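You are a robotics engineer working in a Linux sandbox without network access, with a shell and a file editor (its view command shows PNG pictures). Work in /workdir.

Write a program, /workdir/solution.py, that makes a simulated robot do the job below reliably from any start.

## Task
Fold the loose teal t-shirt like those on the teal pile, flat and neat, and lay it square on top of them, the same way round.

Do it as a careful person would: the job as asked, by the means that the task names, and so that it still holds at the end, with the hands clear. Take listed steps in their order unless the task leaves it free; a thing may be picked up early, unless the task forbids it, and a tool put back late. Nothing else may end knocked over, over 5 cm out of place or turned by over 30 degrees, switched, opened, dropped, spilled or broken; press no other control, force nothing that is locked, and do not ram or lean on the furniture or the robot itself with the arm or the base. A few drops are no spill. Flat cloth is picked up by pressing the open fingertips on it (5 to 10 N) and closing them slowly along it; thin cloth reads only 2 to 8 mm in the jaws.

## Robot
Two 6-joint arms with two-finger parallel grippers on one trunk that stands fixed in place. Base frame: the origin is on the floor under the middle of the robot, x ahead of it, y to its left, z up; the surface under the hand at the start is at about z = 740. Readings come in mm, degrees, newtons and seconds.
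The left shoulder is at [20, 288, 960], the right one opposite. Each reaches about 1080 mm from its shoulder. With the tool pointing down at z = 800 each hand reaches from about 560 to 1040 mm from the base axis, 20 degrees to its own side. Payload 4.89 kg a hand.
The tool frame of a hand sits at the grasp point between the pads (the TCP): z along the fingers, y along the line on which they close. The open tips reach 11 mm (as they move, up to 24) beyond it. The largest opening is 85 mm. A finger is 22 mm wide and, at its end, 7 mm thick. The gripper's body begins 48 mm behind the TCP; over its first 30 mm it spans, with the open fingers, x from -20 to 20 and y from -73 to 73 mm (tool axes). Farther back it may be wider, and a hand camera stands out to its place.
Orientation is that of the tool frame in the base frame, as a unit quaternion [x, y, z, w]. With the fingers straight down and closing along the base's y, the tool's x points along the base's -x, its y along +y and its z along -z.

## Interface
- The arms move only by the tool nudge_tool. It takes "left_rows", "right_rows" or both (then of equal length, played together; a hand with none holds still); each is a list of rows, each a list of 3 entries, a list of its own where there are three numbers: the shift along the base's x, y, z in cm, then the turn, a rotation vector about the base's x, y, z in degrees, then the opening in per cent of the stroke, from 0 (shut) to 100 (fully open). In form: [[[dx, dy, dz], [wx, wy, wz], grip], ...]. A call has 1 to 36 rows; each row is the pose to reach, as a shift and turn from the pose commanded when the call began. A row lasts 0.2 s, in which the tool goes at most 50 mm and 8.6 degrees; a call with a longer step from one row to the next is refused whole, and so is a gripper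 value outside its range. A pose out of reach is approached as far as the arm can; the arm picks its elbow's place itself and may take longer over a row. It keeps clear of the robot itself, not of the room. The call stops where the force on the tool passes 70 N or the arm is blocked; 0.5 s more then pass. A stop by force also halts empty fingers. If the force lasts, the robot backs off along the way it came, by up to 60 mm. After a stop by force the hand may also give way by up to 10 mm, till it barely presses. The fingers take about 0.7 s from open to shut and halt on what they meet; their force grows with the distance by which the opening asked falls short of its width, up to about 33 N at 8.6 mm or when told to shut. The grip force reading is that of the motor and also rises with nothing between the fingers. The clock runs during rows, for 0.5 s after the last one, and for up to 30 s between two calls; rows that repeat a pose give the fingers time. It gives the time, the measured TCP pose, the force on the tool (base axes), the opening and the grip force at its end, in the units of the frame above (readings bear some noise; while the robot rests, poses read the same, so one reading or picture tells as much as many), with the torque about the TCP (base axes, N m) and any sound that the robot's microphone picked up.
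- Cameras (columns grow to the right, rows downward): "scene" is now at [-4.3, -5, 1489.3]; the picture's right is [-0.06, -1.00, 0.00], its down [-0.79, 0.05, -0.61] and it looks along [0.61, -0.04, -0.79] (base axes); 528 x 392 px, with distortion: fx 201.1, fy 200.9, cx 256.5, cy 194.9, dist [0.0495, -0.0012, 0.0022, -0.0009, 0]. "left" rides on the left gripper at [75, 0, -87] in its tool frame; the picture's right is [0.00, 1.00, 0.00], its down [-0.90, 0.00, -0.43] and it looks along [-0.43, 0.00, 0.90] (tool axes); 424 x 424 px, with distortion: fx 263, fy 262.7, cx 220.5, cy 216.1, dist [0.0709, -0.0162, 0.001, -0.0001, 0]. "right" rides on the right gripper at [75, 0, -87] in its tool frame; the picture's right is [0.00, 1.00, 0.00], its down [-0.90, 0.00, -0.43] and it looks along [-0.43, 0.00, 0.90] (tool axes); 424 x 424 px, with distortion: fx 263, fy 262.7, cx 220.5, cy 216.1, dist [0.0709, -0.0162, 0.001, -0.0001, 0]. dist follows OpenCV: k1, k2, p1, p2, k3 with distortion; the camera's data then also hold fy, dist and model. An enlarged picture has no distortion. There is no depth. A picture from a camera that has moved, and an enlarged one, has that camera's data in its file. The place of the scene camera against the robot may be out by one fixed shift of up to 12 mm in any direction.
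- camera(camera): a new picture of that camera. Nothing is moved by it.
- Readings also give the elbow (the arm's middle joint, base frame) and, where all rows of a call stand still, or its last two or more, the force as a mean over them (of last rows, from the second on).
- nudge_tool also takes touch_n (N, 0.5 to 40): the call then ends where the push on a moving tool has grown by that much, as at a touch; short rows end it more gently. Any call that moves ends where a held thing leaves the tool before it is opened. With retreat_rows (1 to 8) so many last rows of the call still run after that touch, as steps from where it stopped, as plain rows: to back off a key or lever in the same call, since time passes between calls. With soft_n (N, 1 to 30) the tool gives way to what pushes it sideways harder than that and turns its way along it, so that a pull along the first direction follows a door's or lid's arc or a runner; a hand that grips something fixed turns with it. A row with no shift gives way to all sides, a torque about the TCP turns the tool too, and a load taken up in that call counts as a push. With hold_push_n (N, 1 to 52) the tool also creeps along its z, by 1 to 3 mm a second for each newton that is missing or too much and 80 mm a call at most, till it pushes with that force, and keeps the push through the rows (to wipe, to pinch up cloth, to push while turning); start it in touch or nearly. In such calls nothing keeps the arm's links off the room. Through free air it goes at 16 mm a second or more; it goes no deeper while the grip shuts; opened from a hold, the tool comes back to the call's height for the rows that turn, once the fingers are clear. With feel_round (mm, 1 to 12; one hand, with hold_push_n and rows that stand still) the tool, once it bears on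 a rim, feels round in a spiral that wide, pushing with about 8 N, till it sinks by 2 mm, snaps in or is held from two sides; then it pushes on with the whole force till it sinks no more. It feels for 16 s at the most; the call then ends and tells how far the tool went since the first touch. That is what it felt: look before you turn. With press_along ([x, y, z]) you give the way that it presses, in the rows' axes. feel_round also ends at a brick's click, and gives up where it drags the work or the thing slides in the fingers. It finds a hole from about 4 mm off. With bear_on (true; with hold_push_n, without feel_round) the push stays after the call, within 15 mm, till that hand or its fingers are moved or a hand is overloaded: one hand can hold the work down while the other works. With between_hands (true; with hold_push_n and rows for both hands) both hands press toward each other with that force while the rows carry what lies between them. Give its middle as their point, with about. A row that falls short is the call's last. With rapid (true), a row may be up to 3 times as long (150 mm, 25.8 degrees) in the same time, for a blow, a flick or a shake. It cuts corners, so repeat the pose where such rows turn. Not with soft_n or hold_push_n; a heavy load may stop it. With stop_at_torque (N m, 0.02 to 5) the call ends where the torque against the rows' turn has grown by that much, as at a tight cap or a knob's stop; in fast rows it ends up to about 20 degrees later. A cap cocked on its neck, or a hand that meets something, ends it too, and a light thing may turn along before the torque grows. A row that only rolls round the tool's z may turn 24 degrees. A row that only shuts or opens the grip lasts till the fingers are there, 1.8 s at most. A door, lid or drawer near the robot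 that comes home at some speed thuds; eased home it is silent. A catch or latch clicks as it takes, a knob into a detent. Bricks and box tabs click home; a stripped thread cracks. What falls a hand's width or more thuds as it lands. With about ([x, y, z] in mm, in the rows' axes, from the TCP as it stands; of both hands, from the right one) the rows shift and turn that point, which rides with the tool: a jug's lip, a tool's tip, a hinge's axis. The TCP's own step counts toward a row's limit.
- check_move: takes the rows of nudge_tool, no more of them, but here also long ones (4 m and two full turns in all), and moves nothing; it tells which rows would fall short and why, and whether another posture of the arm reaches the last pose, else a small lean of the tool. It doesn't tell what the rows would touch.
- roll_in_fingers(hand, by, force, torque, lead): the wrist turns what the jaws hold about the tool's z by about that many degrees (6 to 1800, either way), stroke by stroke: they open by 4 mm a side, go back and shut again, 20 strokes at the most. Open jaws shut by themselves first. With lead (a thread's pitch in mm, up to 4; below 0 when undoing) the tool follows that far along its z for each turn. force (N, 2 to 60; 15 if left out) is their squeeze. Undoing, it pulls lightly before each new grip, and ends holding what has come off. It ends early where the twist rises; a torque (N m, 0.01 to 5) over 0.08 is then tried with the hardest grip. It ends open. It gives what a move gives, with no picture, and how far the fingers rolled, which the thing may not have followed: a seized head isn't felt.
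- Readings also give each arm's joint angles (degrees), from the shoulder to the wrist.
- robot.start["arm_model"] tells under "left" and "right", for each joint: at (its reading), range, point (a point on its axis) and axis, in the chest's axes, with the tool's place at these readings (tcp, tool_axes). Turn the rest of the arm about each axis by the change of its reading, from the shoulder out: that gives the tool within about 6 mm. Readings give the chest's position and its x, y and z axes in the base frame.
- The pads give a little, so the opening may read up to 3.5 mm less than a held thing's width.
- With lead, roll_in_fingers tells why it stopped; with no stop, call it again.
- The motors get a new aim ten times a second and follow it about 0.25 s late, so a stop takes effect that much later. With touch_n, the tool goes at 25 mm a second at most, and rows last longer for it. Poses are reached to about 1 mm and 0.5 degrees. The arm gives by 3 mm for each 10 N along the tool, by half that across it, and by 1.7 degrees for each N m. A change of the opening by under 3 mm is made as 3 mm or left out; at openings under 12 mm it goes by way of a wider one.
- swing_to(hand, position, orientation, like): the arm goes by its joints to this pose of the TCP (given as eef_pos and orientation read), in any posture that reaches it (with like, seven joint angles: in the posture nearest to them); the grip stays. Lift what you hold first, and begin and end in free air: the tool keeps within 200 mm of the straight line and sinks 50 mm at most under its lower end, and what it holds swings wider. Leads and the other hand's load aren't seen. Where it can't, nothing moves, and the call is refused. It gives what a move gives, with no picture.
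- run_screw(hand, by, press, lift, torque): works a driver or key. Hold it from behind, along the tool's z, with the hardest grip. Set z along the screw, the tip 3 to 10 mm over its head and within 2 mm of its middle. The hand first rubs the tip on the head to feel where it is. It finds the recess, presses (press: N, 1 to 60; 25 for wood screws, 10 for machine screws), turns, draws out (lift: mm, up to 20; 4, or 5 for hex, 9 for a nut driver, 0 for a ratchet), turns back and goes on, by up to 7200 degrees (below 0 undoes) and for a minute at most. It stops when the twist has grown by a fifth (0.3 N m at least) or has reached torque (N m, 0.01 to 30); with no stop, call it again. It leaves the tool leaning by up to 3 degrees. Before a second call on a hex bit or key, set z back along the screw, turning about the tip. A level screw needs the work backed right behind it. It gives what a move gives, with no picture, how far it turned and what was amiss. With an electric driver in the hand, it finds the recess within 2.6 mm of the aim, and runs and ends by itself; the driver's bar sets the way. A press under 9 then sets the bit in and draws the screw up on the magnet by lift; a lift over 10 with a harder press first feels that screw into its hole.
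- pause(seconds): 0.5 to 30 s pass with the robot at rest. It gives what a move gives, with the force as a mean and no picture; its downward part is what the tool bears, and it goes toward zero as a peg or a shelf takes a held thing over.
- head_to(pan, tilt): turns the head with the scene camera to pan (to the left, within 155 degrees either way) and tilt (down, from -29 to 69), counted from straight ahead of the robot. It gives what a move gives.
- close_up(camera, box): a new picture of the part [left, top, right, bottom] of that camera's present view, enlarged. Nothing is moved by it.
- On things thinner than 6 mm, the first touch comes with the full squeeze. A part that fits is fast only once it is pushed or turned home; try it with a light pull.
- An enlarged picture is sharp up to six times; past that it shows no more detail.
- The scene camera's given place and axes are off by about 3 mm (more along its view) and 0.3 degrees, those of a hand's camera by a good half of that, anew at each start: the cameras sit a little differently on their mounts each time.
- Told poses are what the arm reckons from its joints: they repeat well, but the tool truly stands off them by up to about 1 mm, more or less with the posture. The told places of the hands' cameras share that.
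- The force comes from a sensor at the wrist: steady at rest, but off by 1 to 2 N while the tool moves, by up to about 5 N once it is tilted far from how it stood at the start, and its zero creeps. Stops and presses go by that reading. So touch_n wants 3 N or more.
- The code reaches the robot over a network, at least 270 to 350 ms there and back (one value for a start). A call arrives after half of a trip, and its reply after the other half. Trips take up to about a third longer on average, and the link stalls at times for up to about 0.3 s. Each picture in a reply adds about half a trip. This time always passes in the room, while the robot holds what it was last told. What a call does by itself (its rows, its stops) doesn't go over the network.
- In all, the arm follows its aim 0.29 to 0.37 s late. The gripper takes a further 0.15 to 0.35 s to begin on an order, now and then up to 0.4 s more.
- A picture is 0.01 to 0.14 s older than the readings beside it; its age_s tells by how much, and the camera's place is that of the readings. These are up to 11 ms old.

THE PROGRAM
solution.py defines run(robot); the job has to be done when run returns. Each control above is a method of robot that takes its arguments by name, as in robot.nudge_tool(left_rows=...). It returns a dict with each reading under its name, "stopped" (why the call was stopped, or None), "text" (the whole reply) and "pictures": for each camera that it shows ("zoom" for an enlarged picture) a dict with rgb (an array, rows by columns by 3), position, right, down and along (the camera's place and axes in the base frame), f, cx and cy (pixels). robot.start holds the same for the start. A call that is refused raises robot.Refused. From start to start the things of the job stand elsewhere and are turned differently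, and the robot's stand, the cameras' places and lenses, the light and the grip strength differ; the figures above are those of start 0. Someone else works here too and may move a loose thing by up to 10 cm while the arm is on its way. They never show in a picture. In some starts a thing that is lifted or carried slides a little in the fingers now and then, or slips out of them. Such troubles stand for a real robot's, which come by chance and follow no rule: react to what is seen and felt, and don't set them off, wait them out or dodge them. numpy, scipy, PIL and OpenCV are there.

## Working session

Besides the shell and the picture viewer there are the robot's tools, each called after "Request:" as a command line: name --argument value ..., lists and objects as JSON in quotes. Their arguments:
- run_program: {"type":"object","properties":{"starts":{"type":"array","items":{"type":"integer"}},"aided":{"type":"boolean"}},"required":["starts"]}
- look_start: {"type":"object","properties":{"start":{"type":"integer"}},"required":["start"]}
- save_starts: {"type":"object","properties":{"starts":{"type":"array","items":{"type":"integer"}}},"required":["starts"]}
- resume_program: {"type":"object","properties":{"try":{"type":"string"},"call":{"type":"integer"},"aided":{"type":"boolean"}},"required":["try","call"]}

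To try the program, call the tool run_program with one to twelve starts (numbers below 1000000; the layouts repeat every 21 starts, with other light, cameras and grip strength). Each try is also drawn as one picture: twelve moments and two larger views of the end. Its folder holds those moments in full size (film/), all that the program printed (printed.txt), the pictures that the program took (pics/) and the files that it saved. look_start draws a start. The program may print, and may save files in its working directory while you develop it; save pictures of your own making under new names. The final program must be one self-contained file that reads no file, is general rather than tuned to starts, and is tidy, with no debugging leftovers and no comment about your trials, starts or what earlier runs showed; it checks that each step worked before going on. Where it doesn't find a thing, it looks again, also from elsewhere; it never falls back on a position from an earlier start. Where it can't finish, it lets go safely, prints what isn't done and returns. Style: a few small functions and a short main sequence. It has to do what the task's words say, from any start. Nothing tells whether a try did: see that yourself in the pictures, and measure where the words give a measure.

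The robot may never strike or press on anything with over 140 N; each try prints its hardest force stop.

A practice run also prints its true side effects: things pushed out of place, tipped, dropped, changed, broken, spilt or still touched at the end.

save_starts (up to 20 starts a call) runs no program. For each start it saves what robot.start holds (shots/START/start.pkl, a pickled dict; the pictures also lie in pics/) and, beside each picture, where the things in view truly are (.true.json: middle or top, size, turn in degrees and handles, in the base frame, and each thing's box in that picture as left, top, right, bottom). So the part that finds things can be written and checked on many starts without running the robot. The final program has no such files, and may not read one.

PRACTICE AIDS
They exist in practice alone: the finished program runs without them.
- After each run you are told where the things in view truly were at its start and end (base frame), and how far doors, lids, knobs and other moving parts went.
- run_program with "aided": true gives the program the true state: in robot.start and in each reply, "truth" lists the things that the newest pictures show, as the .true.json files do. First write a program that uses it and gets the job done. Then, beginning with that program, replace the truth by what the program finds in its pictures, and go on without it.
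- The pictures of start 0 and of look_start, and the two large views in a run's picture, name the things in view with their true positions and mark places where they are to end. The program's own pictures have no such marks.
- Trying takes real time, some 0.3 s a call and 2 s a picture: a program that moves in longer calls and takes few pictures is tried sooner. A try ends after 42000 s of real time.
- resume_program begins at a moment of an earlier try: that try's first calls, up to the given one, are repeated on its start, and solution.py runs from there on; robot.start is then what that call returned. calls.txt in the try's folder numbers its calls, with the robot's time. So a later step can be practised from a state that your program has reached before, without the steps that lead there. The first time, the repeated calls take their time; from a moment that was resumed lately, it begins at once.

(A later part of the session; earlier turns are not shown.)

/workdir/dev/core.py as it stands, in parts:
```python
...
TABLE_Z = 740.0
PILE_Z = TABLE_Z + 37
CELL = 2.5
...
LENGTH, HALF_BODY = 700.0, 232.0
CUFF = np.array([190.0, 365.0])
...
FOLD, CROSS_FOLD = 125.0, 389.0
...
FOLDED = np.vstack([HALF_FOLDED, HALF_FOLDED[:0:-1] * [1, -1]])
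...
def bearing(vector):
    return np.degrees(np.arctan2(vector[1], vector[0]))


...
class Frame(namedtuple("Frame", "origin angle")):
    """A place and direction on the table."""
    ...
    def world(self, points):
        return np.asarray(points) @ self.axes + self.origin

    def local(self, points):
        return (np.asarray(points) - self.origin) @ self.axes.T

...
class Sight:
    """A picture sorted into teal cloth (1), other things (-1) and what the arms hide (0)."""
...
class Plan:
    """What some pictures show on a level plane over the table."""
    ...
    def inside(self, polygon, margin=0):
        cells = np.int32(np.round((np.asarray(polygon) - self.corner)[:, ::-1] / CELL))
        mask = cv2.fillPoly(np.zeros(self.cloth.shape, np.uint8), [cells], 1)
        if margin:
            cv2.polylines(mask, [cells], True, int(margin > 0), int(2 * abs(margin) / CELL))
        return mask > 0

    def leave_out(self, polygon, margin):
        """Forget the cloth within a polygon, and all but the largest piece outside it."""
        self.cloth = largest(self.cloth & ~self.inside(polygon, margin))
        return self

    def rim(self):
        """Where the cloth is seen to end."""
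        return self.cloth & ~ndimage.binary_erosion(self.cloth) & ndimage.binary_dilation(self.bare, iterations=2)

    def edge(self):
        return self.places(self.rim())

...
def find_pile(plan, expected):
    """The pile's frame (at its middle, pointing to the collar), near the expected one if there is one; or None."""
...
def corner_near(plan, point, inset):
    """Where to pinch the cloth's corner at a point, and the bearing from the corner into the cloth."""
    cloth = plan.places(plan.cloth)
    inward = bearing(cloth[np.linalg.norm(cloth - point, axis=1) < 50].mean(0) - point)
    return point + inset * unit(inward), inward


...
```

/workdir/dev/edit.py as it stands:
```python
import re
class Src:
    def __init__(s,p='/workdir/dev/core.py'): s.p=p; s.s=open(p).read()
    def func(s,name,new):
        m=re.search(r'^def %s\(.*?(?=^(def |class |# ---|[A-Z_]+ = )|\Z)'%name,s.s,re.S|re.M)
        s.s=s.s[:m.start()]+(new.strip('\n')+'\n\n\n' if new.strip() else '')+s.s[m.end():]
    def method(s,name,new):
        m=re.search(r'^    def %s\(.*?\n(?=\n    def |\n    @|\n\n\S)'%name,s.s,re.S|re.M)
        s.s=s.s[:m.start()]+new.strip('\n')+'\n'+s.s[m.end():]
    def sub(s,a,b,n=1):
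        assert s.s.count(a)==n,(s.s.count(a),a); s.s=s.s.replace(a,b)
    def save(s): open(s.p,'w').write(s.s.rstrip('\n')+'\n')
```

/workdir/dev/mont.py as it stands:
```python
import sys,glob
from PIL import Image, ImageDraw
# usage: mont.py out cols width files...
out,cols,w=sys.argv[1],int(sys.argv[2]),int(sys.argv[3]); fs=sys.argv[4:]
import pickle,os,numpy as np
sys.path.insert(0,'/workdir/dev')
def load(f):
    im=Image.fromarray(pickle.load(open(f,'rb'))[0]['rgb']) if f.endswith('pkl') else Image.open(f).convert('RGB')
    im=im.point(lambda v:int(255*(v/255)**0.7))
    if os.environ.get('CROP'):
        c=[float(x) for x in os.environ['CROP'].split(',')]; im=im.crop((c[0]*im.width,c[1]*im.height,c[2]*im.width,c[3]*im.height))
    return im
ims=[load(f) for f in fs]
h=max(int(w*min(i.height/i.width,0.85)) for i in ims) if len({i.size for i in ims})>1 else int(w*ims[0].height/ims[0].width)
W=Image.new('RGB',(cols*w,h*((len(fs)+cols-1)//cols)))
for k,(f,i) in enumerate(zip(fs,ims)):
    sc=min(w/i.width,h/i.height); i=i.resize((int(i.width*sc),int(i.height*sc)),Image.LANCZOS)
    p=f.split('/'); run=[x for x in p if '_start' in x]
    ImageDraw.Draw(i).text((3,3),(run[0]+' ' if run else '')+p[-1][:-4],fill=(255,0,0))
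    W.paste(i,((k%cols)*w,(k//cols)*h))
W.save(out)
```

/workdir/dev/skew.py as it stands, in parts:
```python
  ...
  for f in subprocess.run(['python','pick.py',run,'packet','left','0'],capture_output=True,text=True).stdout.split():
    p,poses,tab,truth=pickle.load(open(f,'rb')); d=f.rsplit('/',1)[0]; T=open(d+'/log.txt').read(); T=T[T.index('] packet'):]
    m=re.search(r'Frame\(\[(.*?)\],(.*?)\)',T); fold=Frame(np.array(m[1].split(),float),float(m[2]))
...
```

View /tmp/a.png

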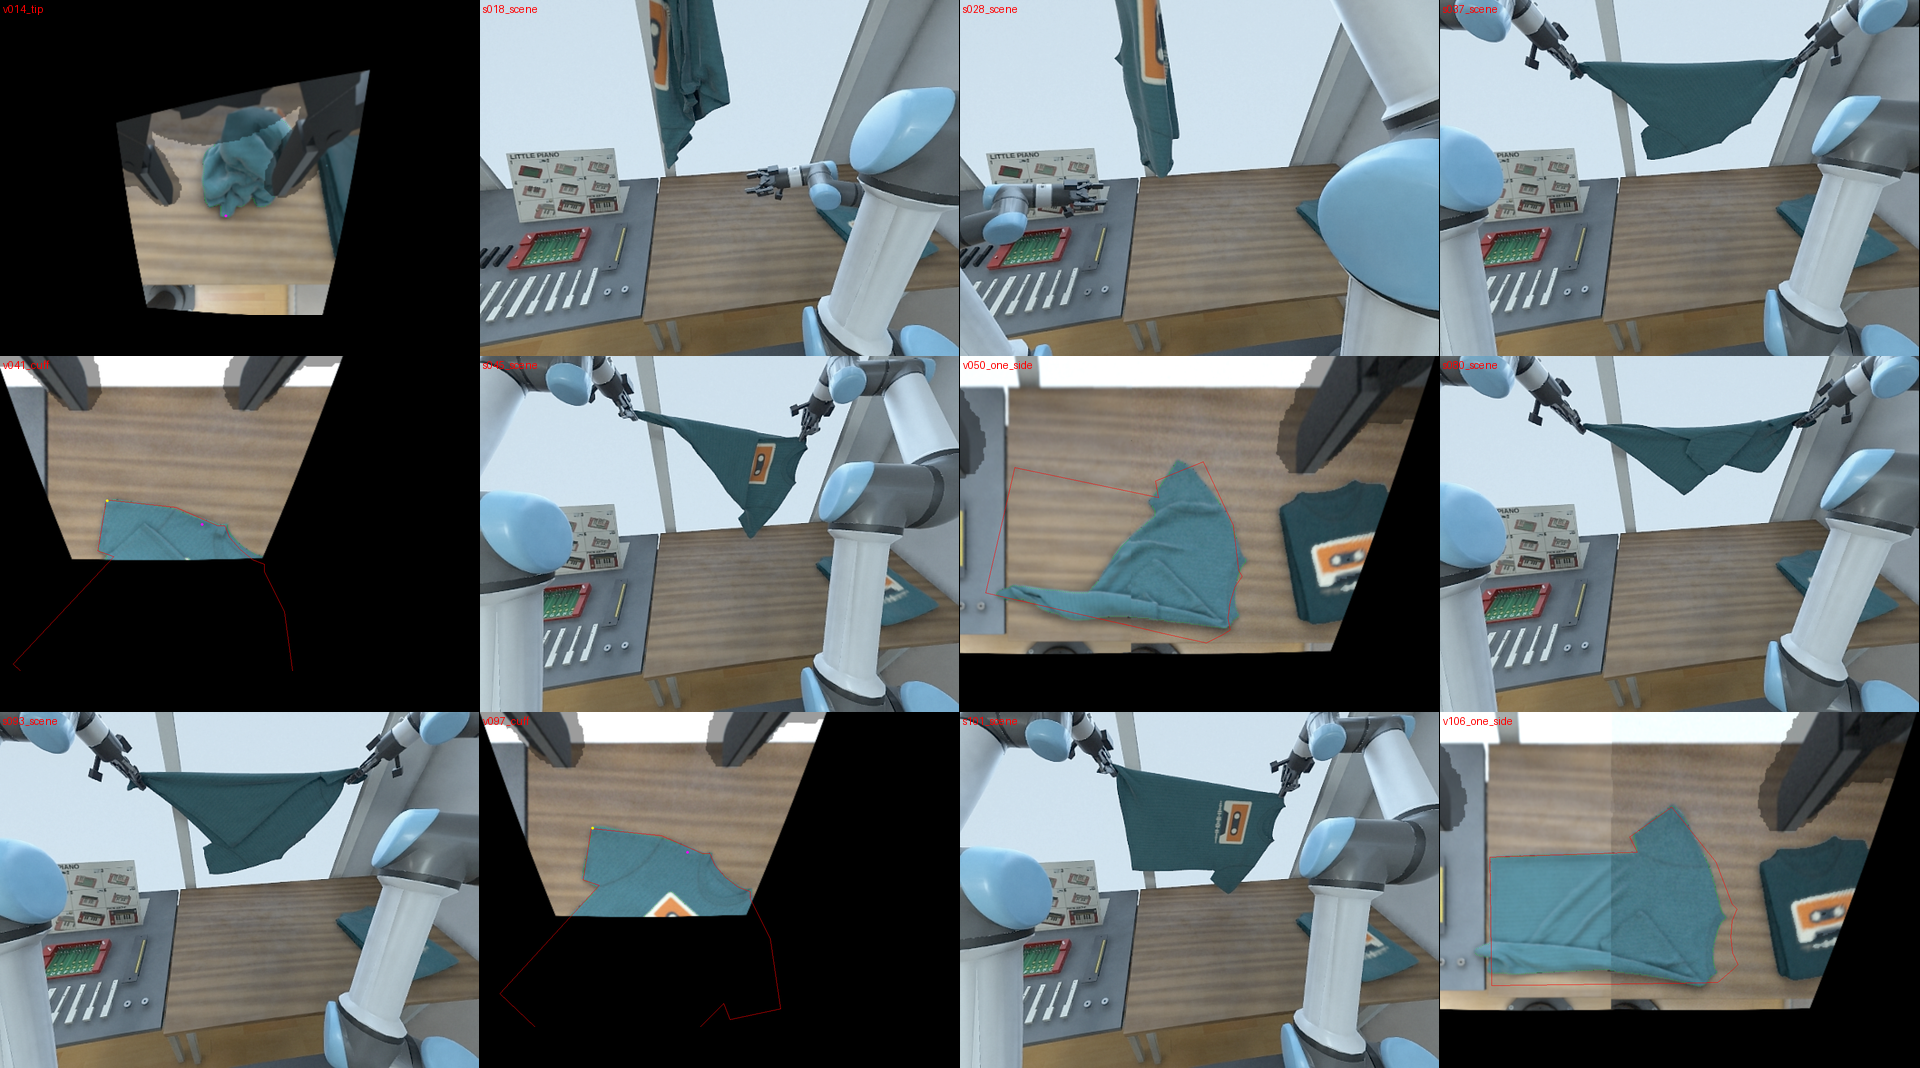

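```bash
cd /workdir/runs; python ../dev/mont.py /tmp/a.png 4 440 011_start228/{s090_scene.pkl,v094_cuff.png,s098_scene.pkl,v103_one_side.png} 011_start212/{s060_scene.pkl,v064_cuff.png,s068_scene.pkl,v073_one_side.png} 011_start217/{s066_scene.pkl,v070_cuff.png,s074_scene.pkl,v079_one_side.png} 011_start214/{s048_scene.pkl,v052_cuff.png,s056_scene.pkl,v061_one_side.png} 011_start212/{s042_scene.pkl,v046_cuff.png} 011_start214/v070_one_side.png 011_start217/v088_one_side.png;  grep -A12 '^\[46 .*cuff' 011_start212/log.txt | cut -c1-250 | grep -v ' T '
```

```text
[46 104s 6462] cuff [-103.   190.3] Frame([531. 297.],-124.3)
[47 108s 6692]   . l[605, 183, 766, 0, 0, 56] w39.6 F[0.2, -0.2, 0.3] r[350, -235, 845, 0, 0, 50] w2.4 F[0.0, 0.9, -0.7]
[48 114s 7133]   . l[605, 183, 766, 0, 0, 56] w2.8 F[-1.0, 0.2, 7.2] r[350, -235, 845, 0, 0, 50] w2.4 F[0.2, 0.9, -0.9]
[49 119s 7452]   . l[730, 564, 1281, 7, 0, 90] w0.0 F[0.4, -0.5, -0.1] r[729, -82, 1366, 25, 9, 90] w2.4 F[-0.9, 0.2, -1.0] !! stopped in row 20 (left hand): the held thing left the tool; the commanded pose is now the measured one
[50 127s 7797]   . l[625, 239, 963, 23, -65, -71] w84.8 F[0.6, -1.0, 0.8] r[600, 0, 1723, 80, 42, 28] w2.4 F[-5.1, -0.7, -2.2]
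[53 130s 7936]   . l[570, 219, 1031, 48, -57, -50] w84.8 F[1.1, -1.4, 0.1] r[600, 0, 1723, 80, 42, 28] w2.4 F[-5.2, -0.7, -2.1]
[54 130s 7950] lowest [ 653.7  119.8 1030.8] [ 655.8  129.5 1030.6]
[55 133s 8023]   . l[657, 127, 1030, 48, -58, -50] w84.8 F[0.8, -0.9, 0.2] r[600, 0, 1723, 80, 42, 28] w2.4 F[-4.8, -0.6, -2.0]
[56 139s 8188]   . l[657, 127, 1030, 48, -57, -50] w3.6 F[0.8, -0.8, 0.0] r[600, 0, 1723, 80, 42, 28] w2.4 F[-4.9, -0.4, -2.0]
[57 139s 8201] took
```

View /tmp/a.png

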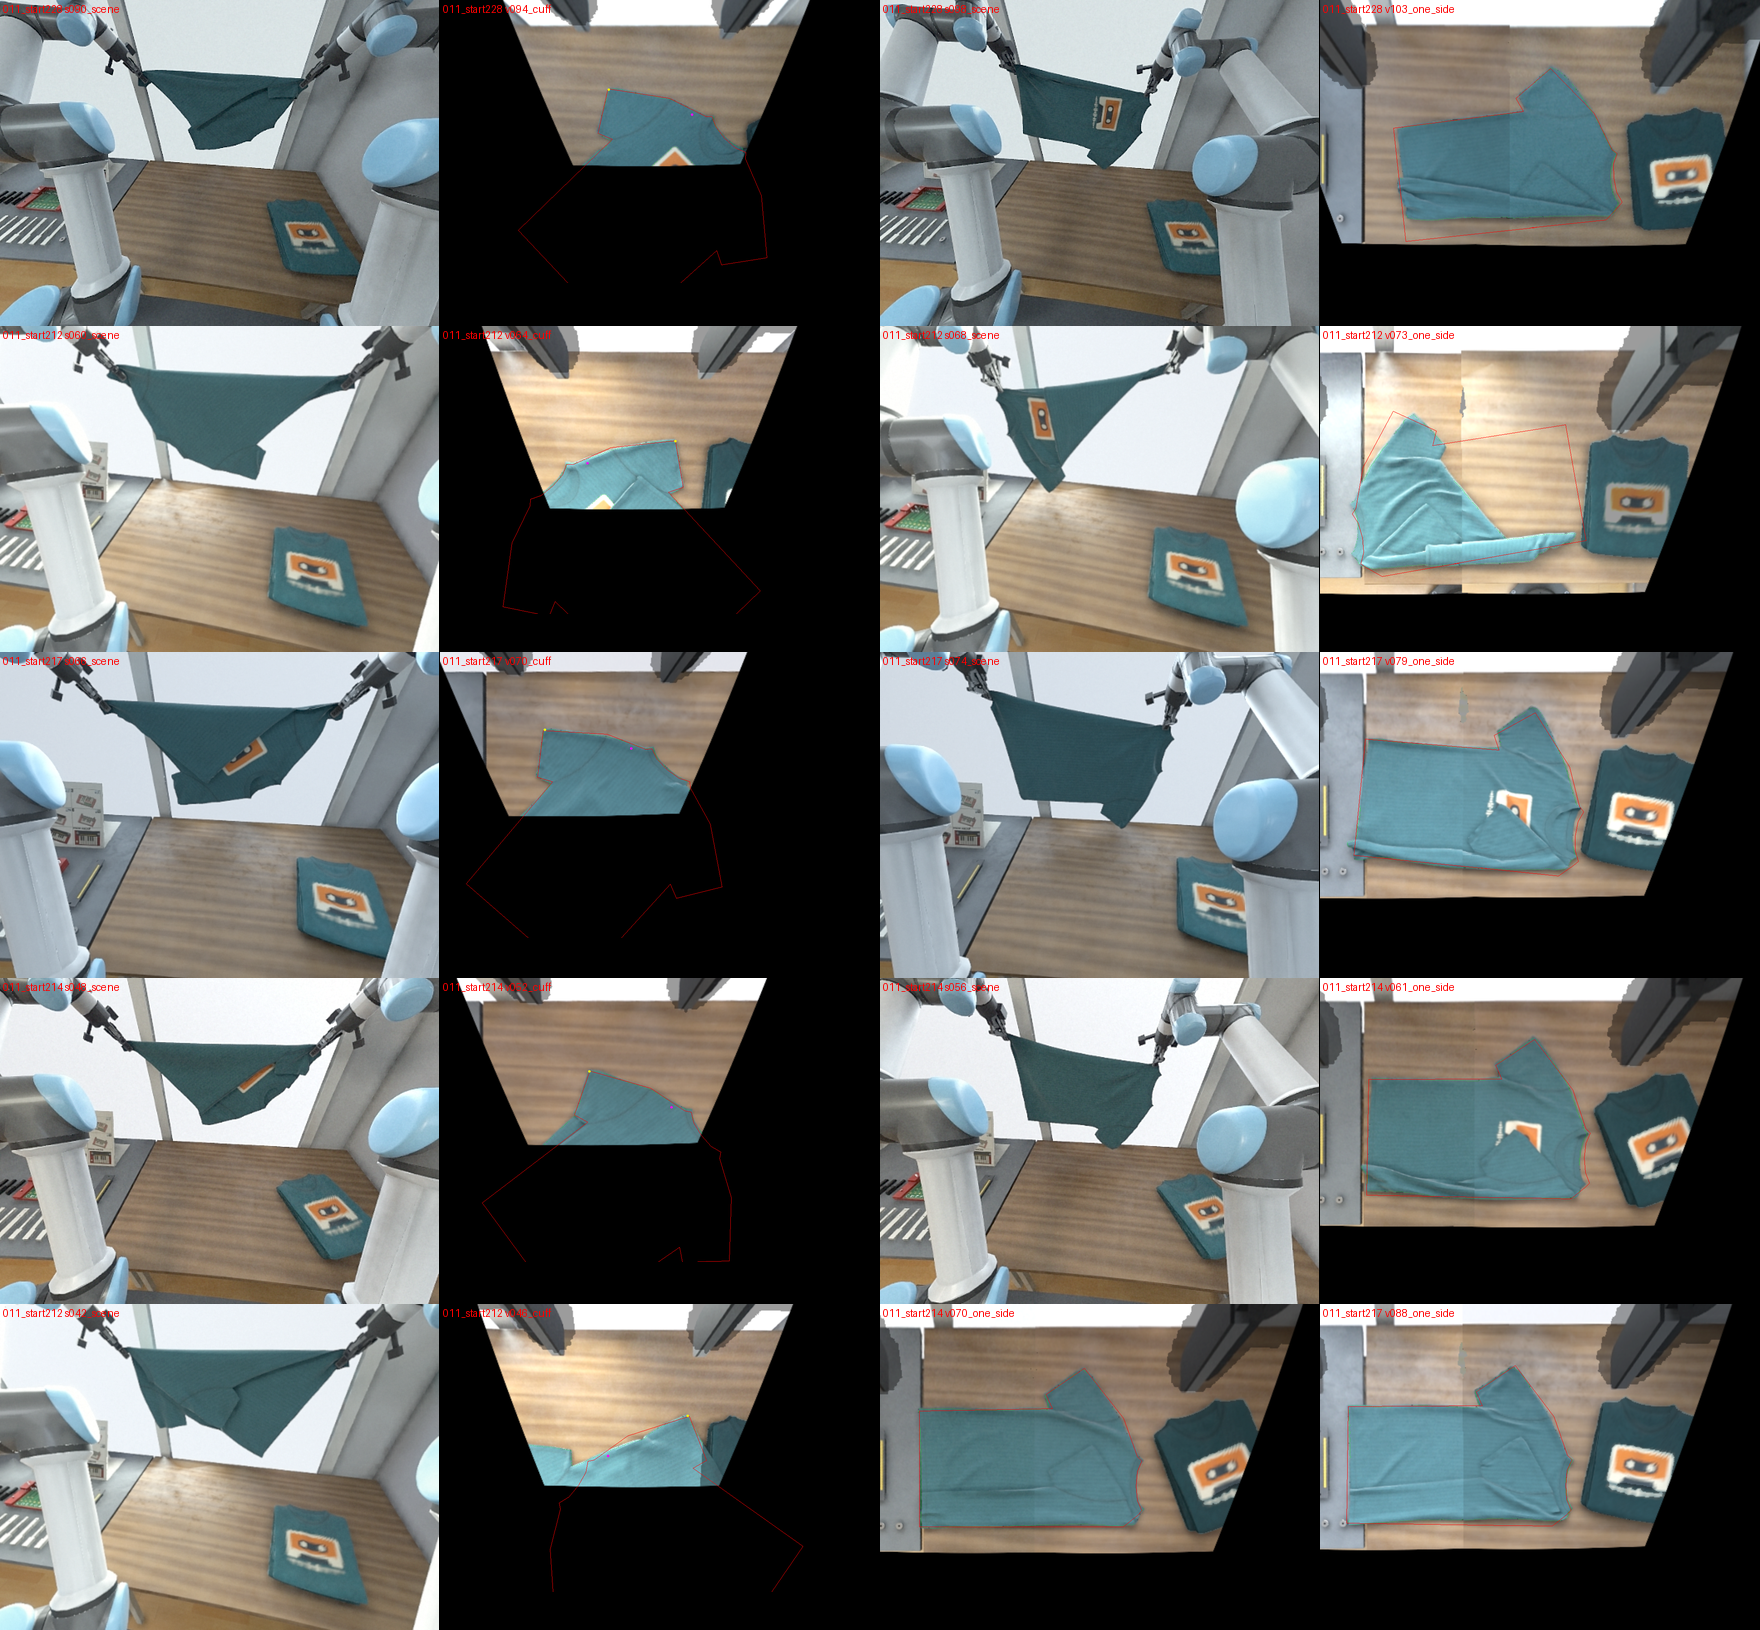

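```bash
cd /workdir/dev; cat topv.py pick.py; cat > stages.py <<'E'
"""stages.py run starts...: one side / strip / packet views, cropped round the shirt (last attempt that made a packet)"""
import sys,glob,re,numpy as np,cv2
rows=[]
for n in sys.argv[2:]:
    d=f'/workdir/runs/{sys.argv[1]}_start{n}'; T=open(d+'/log.txt').read()
    near,far,right,left=map(int,re.search(r'near=(\d+), far=(\d+), right=(-?\d+), left=(\d+)',T).groups())
    pk=sorted(glob.glob(d+'/v*_packet.png'))[0]; k=pk.split('/')[-1][:4]
    last=lambda w:[f for f in sorted(glob.glob(d+f'/v*_{w}.png')) if f.split('/')[-1][:4]<=k][-1]
    m=re.findall(r'laid Frame\(\[\s*(\S+)\s+(\S+?)\s*\],(\S+)\)',T[:T.index('] packet')])[-1]; x=float(m[0]); y=float(m[1])+350*np.sign(float(m[2]))
    ims=[]
    for f,(y0,y1) in ((last('one_side'),(400,-400)),(last('both_sides'),(400,-400)),(pk,(440,-60))):
        im=cv2.imread(f); im=cv2.copyMakeBorder(im,200,200,200,200,0); r=lambda X:int((far+60-X)*.8)+200; c=lambda Y:int((left+130-Y)*.8)+200
        im=im[r(x+270):r(x-170),c(y+y0):c(y+y1)]; g=np.float32(im); ims.append(np.uint8(np.clip((g/np.median(g[...,1]))**1.3*125,0,255)))
    row=np.hstack(ims); cv2.putText(row,n,(3,15),0,.5,(0,0,255)); rows.append(row)
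w=min(r.shape[1] for r in rows); cv2.imwrite('/tmp/a.png',np.vstack([r[:,:w] for r in rows]))
E
python stages.py 011 210 211 218 228 214
```

```text
"""topv.py out z cx cy half res cols files(pkl, '+' joins)... : metric top views with a 50mm grid"""
import sys,pickle,numpy as np,cv2,core,geo
def view(fs,z,cx,cy,hx,hy,res):
    xs,ys=np.arange(cx+hx,cx-hx,-res),np.arange(cy+hy,cy-hy,-res); P=core.grid(xs,ys,z); best=np.full(P.shape[:2],1e12); im=np.zeros(P.shape,np.uint8)
    for f in fs:
        p,poses,tab,truth=pickle.load(open(f,'rb')); u,v=core.project(p,P); h,w=p['rgb'].shape[:2]
        d=((P-p['position'])**2).sum(-1); d[(u<0)|(v<0)|(u>w-1)|(v>h-1)]=2e12
        m=d<best; im[m]=cv2.remap(p['rgb'],u,v,cv2.INTER_CUBIC)[m]; best=np.minimum(best,d)
    im=np.uint8(255*(im/255)**.7)
    px=lambda x,y:(int(round((cy+hy-y)/res)),int(round((cx+hx-x)/res)))
    for x in range(0,1400,50):
        for y in range(-1100,800,50): cv2.circle(im,px(x,y),1,(255,255,255),-1)
        if x%100==0: cv2.putText(im,str(x),(2,px(x,0)[1]+4),0,.4,(255,255,0))
    for y in range(-1100,800,100): cv2.putText(im,str(y),(px(0,y)[0]-12,10),0,.4,(255,255,0))
    for t in truth or []:
        if 'loose' in t['name']:
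            for c in t['own_corners']+[t['neck']]: cv2.circle(im,px(*c[:2]),3,(255,0,255),-1)
    cv2.putText(im,'/'.join(fs[0].split('/')[-2:])[:-4],(30,im.shape[0]-5),0,.45,(255,0,0))
    return im
if __name__=='__main__':
    out=sys.argv[1]; z,cx,cy,hx,hy,res,cols=map(float,sys.argv[2:9]); cols=int(cols); ims=[]
    for f in sys.argv[9:]:
        fs=f.split('+'); c=(cx,cy)
        if cx==0: c=[t for t in pickle.load(open(fs[-1],'rb'))[3] if 'loose' in t['name']][0]['centre'][:2]
        ims.append(view(fs,z,*c,hx,hy,res))
    ims+=[ims[0]*0]*(-len(ims)%cols)
    geo.save(out,np.vstack([np.hstack(ims[i:i+cols]) for i in range(0,len(ims),cols)]))
"""pick.py run label camera offset [nth] -> picture files taken at (call of the label + offset)"""
import sys,glob,re
run,label,cam=sys.argv[1:4]; nth=[int(x) for x in sys.argv[4:]]
for d in sorted(glob.glob(f'/workdir/runs/{run}*'),key=lambda d:(d[:17],int(re.findall(r'start(\d+)',d)[0]))):
    ns=[int(m.group(1)) for m in (re.match(r'\[(\d+) \S+ \S+\] '+label,l) for l in open(d+'/log.txt')) if m]
    for i,n in enumerate(ns):
        if nth and i not in nth and i-len(ns) not in nth: continue
        fs=[f for f in sorted(glob.glob(f'{d}/s*_{cam}.pkl')) if int(f.split('/')[-1][1:4])<=n]
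        if fs: print(fs[-1])
```

View /tmp/a.png

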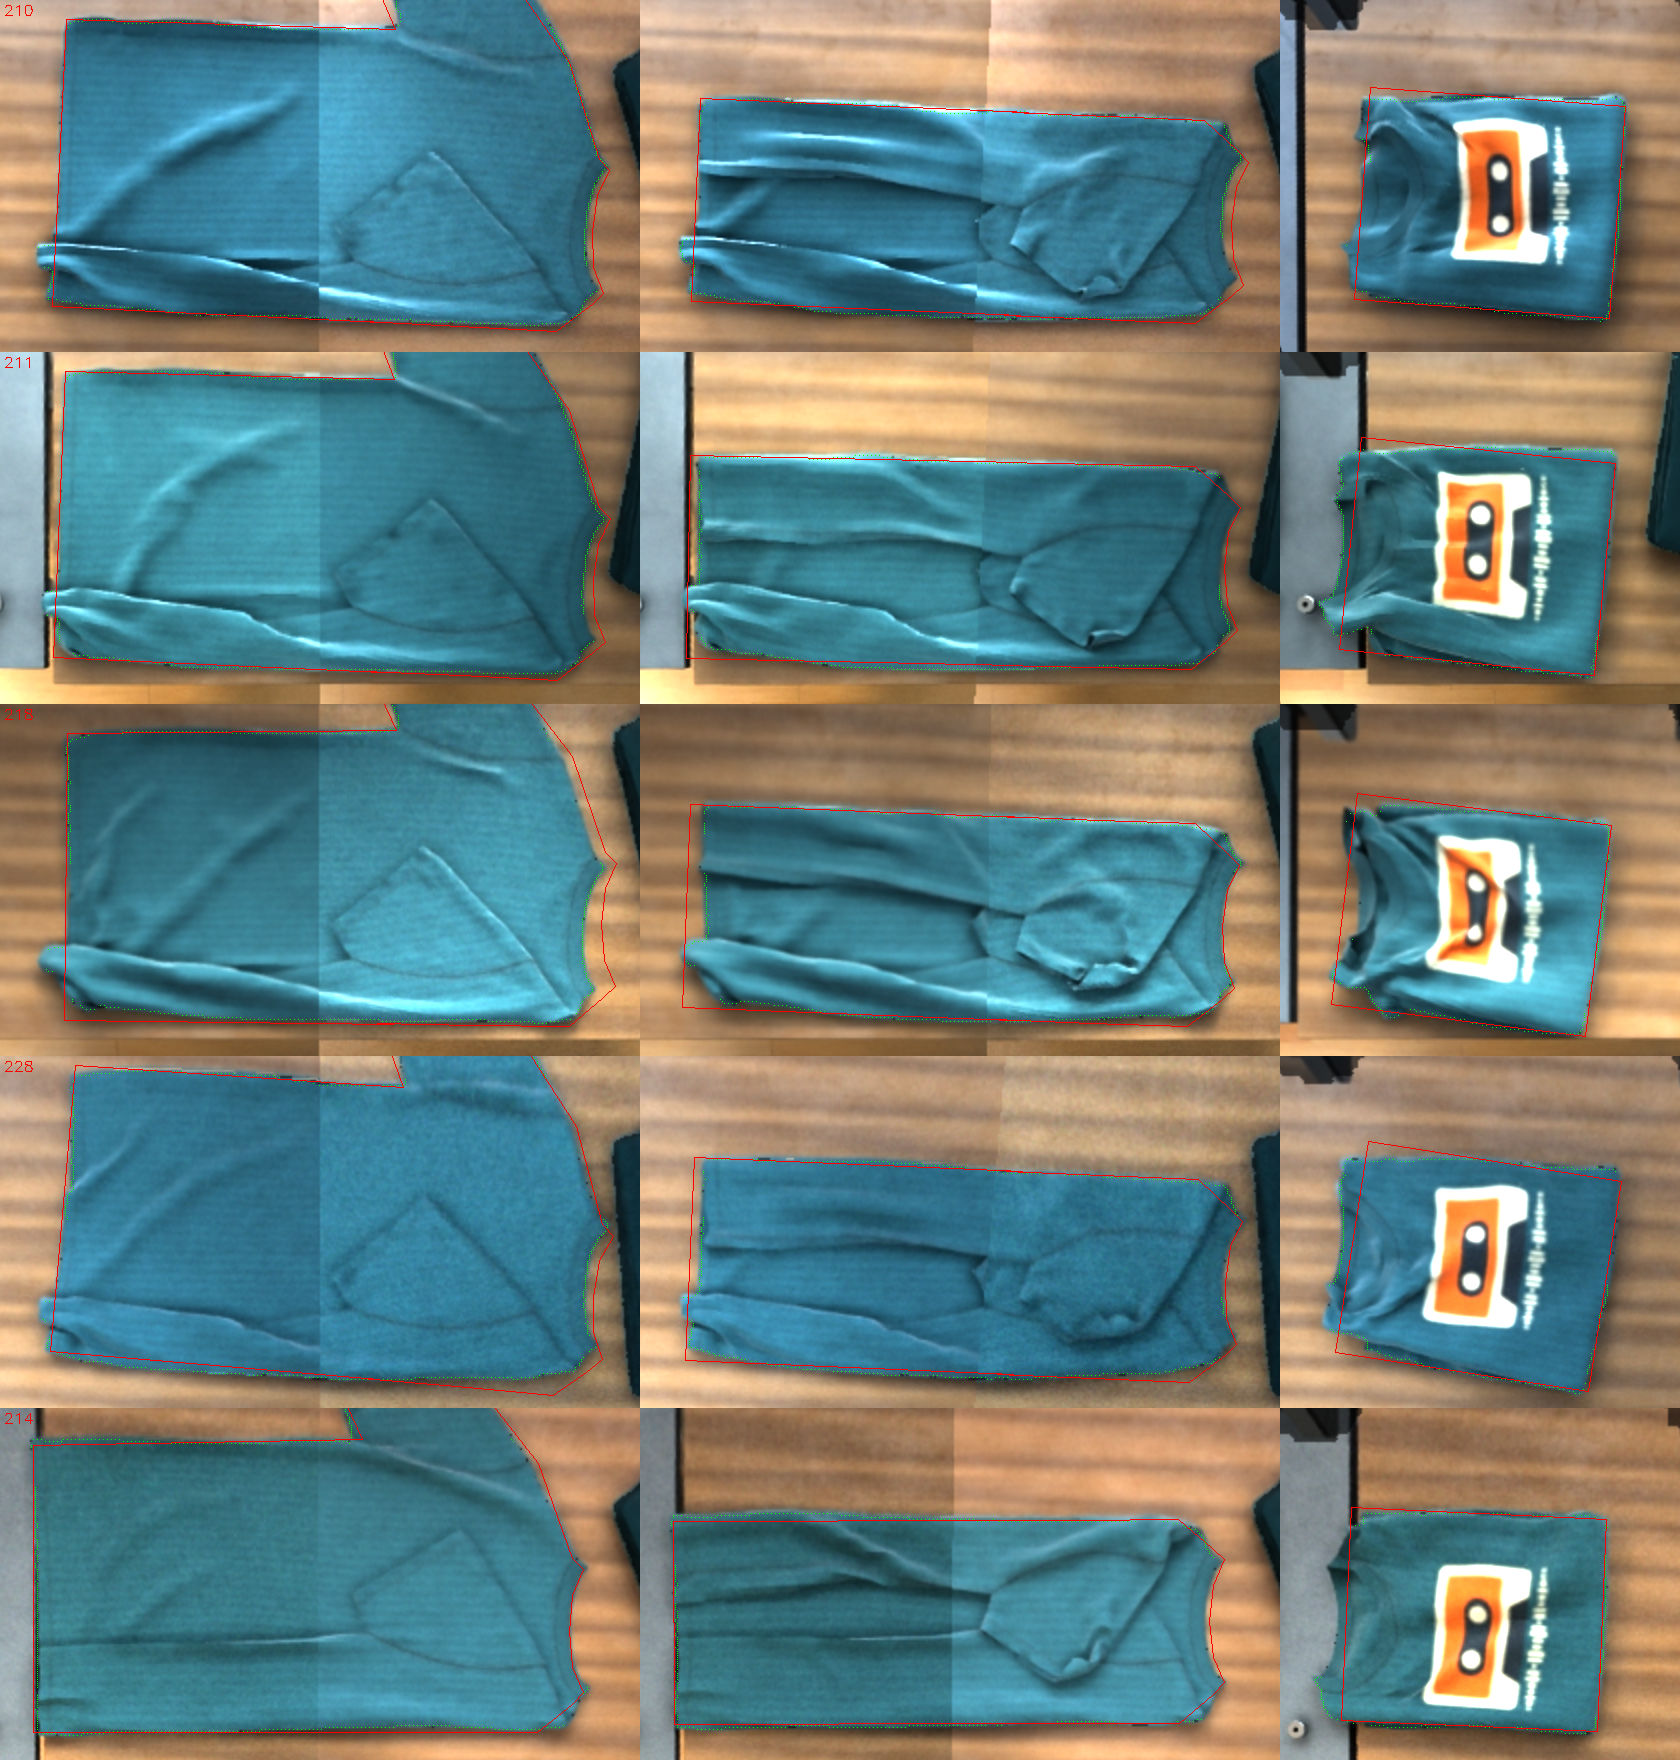

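```bash
cd /workdir/runs
grep -B4 "hanging shirt" 011_start21[067]/log.txt | grep '  \. ' | cut -c1-170 | tail -12; python ../dev/mont.py /tmp/a.png 6 300 011_start210/s{073_scene,074_left,088_scene,089_right}.pkl 011_start216/s{072_scene,073_left,087_scene,088_right}.pkl 011_start217/s{032_scene,033_right}.pkl 011_start211/s101_scene.pkl 011_start227/v003_survey.png
```

```text
011_start210/log.txt-[86 228s 10840]   . l[445, 67, 770, 0, 0, -4] w7.9 F[0.2, 0.1, 6.7] r[440, -400, 1150, 0, 0, 0] w85.1 F[0.4, -0.2, 0.2]
011_start210/log.txt-[87 235s 11162]   . l[600, 1, 1720, 79, -42, -28] w7.7 F[2.6, 0.7, -2.2] r[625, -239, 963, 22, 65, 71] w85.1 F[0.4, 2.7, 1.9]
011_start216/log.txt-[68 181s 9780]   . l[440, 400, 1150, 0, 0, 0] w82.8 F[-0.3, -0.3, 0.7] r[495, -371, 1229, 1, 0, 0] w85.2 F[-0.3, -0.3, 0.3]
011_start216/log.txt-[69 185s 9814]   . l[440, 400, 1150, 0, 0, 0] w82.8 F[-0.3, 0.3, 0.6] r[567, -540, 811, 0, 0, 7] w40.4 F[0.9, -0.2, 6.1]
011_start216/log.txt-[70 188s 10062]   . l[440, 400, 1150, 0, 0, 0] w82.8 F[-0.7, 0.4, 0.6] r[567, -540, 812, 0, 0, 7] w4.0 F[-1.0, 0.6, 7.3]
011_start216/log.txt-[71 196s 10417]   . l[625, 239, 963, 24, -65, -71] w82.8 F[-0.1, 6.9, 4.3] r[600, -1, 1720, 80, 42, 28] w3.6 F[4.9, 1.7, -2.8]
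011_start216/log.txt-[84 223s 11006]   . l[465, 12, 764, 0, 0, 50] w50.4 F[0.5, 0.8, 3.1] r[440, -400, 1150, 0, 0, 0] w85.2 F[-0.1, 0.2, 0.9]
011_start216/log.txt-[85 226s 11153]   . l[466, 11, 768, 0, 0, 50] w8.0 F[-0.7, -1.3, 8.0] r[440, -400, 1150, 0, 0, 0] w85.2 F[0.0, 0.0, 0.6]
011_start216/log.txt-[86 234s 11451]   . l[599, 0, 1720, 79, -41, -27] w6.8 F[-1.0, 9.6, 0.3] r[625, -239, 963, 22, 65, 71] w85.2 F[2.2, 1.3, -0.5]
011_start217/log.txt-[29 58s 3379]   . l[516, 78, 764, 0, 0, 5] w50.5 F[0.6, 0.3, 2.2] r[440, -400, 1150, 0, 0, 0] w85.3 F[0.0, -0.5, 0.2]
011_start217/log.txt-[30 62s 3737]   . l[516, 79, 767, 0, 0, 5] w7.2 F[-0.5, 0.5, 7.5] r[440, -400, 1150, 0, 0, 0] w85.3 F[0.4, -0.4, 0.2]
011_start217/log.txt-[31 69s 4394]   . l[599, 0, 1720, 79, -42, -28] w5.2 F[-0.5, 0.5, 1.9] r[625, -239, 962, 21, 66, 71] w85.3 F[-0.2, -1.8, 2.0]
```

View /tmp/a.png

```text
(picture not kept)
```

```bash
cd /workdir/dev; cat > e3.py <<'E'
from edit import Src
s=Src()
s.sub('''FOLD, CROSS_FOLD = 125.0, 389.0
SHOULDER_HOLD = np.array([53.0, FOLD])
CORNER_HOLD = np.array([LENGTH - 16, HALF_BODY - 25])
''','''FOLD, CROSS_FOLD = 125.0, 396.0
SHOULDER_HOLD = np.array([53.0, FOLD])
CORNER_HOLD = np.array([LENGTH - 16, HALF_BODY - 25])
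HANG = CUFF[1] + FOLD + 52
''')
s.sub('(18 if collar_right else -18)','(22 if collar_right else -22)')
s.func('find_tip','''
def find_tip(plan, pile, expected=None):
    """The point of a heap that sticks out most on the side facing the robot, with room for the fingers beside the pile."""
    depth = ndimage.distance_transform_edt(~plan.bare) * plan.cloth * CELL
    beyond = ndimage.distance_transform_edt(depth < min(32, depth.max() * 0.9)) * CELL
    places = plan.edge()
    score = (beyond - 500 * plan.inside(pile.world(FOLDED), 55))[plan.rim()] - 0.4 * places[:, 0]
    if expected is not None:
        score -= 0.25 * np.maximum(np.linalg.norm(places - expected, axis=1) - 100, 0)
    best = (score > score.max() - 6) & (np.linalg.norm(places - places[score.argmax()], axis=1) < 40)
    return places[best].mean(0)
''')
s.sub('''        expected, tip = tip, find_tip(plan, rig.pile)''','''        expected, tip = tip, find_tip(plan, rig.pile, tip)''')
s.save()
E
python e3.py; cat > t8.py <<'E'
import glob,pickle,re,numpy as np,core,core_v11 as old,devrun
from core import *
for d in sorted(glob.glob('/workdir/runs/009_*')+glob.glob('/workdir/runs/01[01]_*')):
    fs=sorted(glob.glob(d+'/s*.pkl'))
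    if len(fs)<8: continue
    L=[pickle.load(open(f,'rb')) for f in fs[:3]]; tab=L[0][2]; S=[Sight(l[0],l[1]) for l in L]
    pile=find_pile(Plan(S[:2],tab,PILE_Z),None)
    plan=Plan(S[:2],tab,TABLE_Z+15,agree=True).leave_out(pile.world(FOLDED),20)
    tip=find_tip(plan,pile); p2=Plan(S[2:],tab,TABLE_Z+8).leave_out(pile.world(FOLDED),20)
    t=[t for l in L for t in l[3] or [] if 'loose' in t['name']][0]; h=np.array(t['own_corners'][0][:2]); f=Frame(h,bearing(np.array(t['centre'][:2])-h))
    t2=find_tip(p2,pile,tip)
    print(d[-3:],int(d[-3:])%21,round(f.angle),f.local(tip).round(),'close',f.local(t2).round(),round(corner_near(p2,t2,5)[1]-f.angle),'old',f.local(old.find_tip(p2,pile)).round(),re.findall(r'\] span (\S+)',open(d+'/log.txt').read())[:1])
E
python t8.py
```

```text
168 0 -38 [  6. -12.] close [  7. -12.] 22 old [  9. -12.] ['673.38']
170 2 -8 [  5. -11.] close [  6. -11.] 22 old [  7. -11.] ['660.82']
171 3 -29 [  5. -11.] close [  0. -12.] 21 old [  2. -12.] ['679.97']
172 4 -24 [  7. -13.] close [  6. -12.] 20 old [  7. -11.] ['677.06']
174 6 -11 [  4. -10.] close [  6. -12.] 20 old [  8. -11.] ['667.88']
177 9 -41 [ -4. -11.] close [  0. -16.] 22 old [  1. -15.] ['679.75']
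178 10 6 [  3. -10.] close [  4. -10.] 19 old [  5. -11.] ['680.43']
180 12 -32 [  4. -12.] close [  5. -10.] 21 old [ 5. -9.] ['670.46']
182 14 -25 [  2. -10.] close [  2. -11.] 19 old [  4. -12.] ['688.19']
185 17 -28 [ 79. -91.] close [  2. -15.] 23 old [  3. -14.] ['665.28']
187 19 -30 [ 2. -7.] close [  5. -12.] 22 old [  6. -11.] ['668.06']
188 20 -40 [  6. -14.] close [  7. -16.] 23 old [  8. -14.] ['688.27']
189 0 -38 [  5. -14.] close [  5. -15.] 21 old [  8. -16.] ['689.98']
191 2 -8 [  1. -11.] close [  4. -12.] 20 old [  5. -11.] ['675.13']
192 3 -29 [  5. -13.] close [  5. -14.] 21 old [  6. -13.] ['685.95']
193 4 -24 [  7. -14.] close [  5. -14.] 22 old [  6. -13.] ['681.09']
194 5 -15 [  3. -11.] close [  4. -14.] 22 old [  5. -12.] ['679.40']
196 7 -20 [ 2. -9.] close [  3. -13.] 21 old [  4. -11.] ['668.80']
198 9 -42 [  2. -12.] close [  5. -13.] 23 old [  6. -13.] ['675.21']
200 11 -28 [  4. -12.] close [  5. -12.] 19 old [  7. -13.] ['685.45']
201 12 -32 [  6. -15.] close [  7. -15.] 22 old [  8. -15.] ['668.96']
202 13 -12 [ 3. -8.] close [ 4. -9.] 22 old [ 5. -8.] ['680.85']
204 15 -12 [  9. -12.] close [  0. -10.] 19 old [ 2. -9.] ['678.42']
208 19 -30 [ 3. -8.] close [  5. -12.] 21 old [  6. -12.] ['689.12']
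210 0 -38 [  5. -12.] close [  6. -11.] 23 old [  8. -13.] ['673.65']
211 1 -17 [ 4. -6.] close [  5. -12.] 21 old [  6. -10.] ['674.42']
212 2 -8 [-0. -7.] close [  1. -10.] 21 old [ 2. -8.] ['684.16']
214 4 -24 [  6. -10.] close [  6. -11.] 22 old [ 7. -9.] ['662.84']
216 6 -11 [ 1. -8.] close [  3. -12.] 21 old [  4. -10.] ['679.74']
217 7 -20 [  5. -13.] close [  5. -15.] 22 old [  7. -15.] ['594.89']
218 8 -41 [  4. -11.] close [  6. -12.] 22 old [  9. -14.] ['665.68']
219 9 -41 [  7. -14.] close [  8. -14.] 22 old [ 10. -14.] ['669.49']
222 12 -32 [  5. -14.] close [  7. -16.] 21 old [  8. -15.] ['660.90']
224 14 -25 [  1. -14.] close [  4. -16.] 22 old [  6. -16.] ['686.60']
227 17 -28 [ 0. -6.] close [  3. -11.] 22 old [ 92. -99.] ['622.90']
228 18 -21 [  3. -11.] close [  6. -11.] 21 old [  7. -11.] ['669.32']
```

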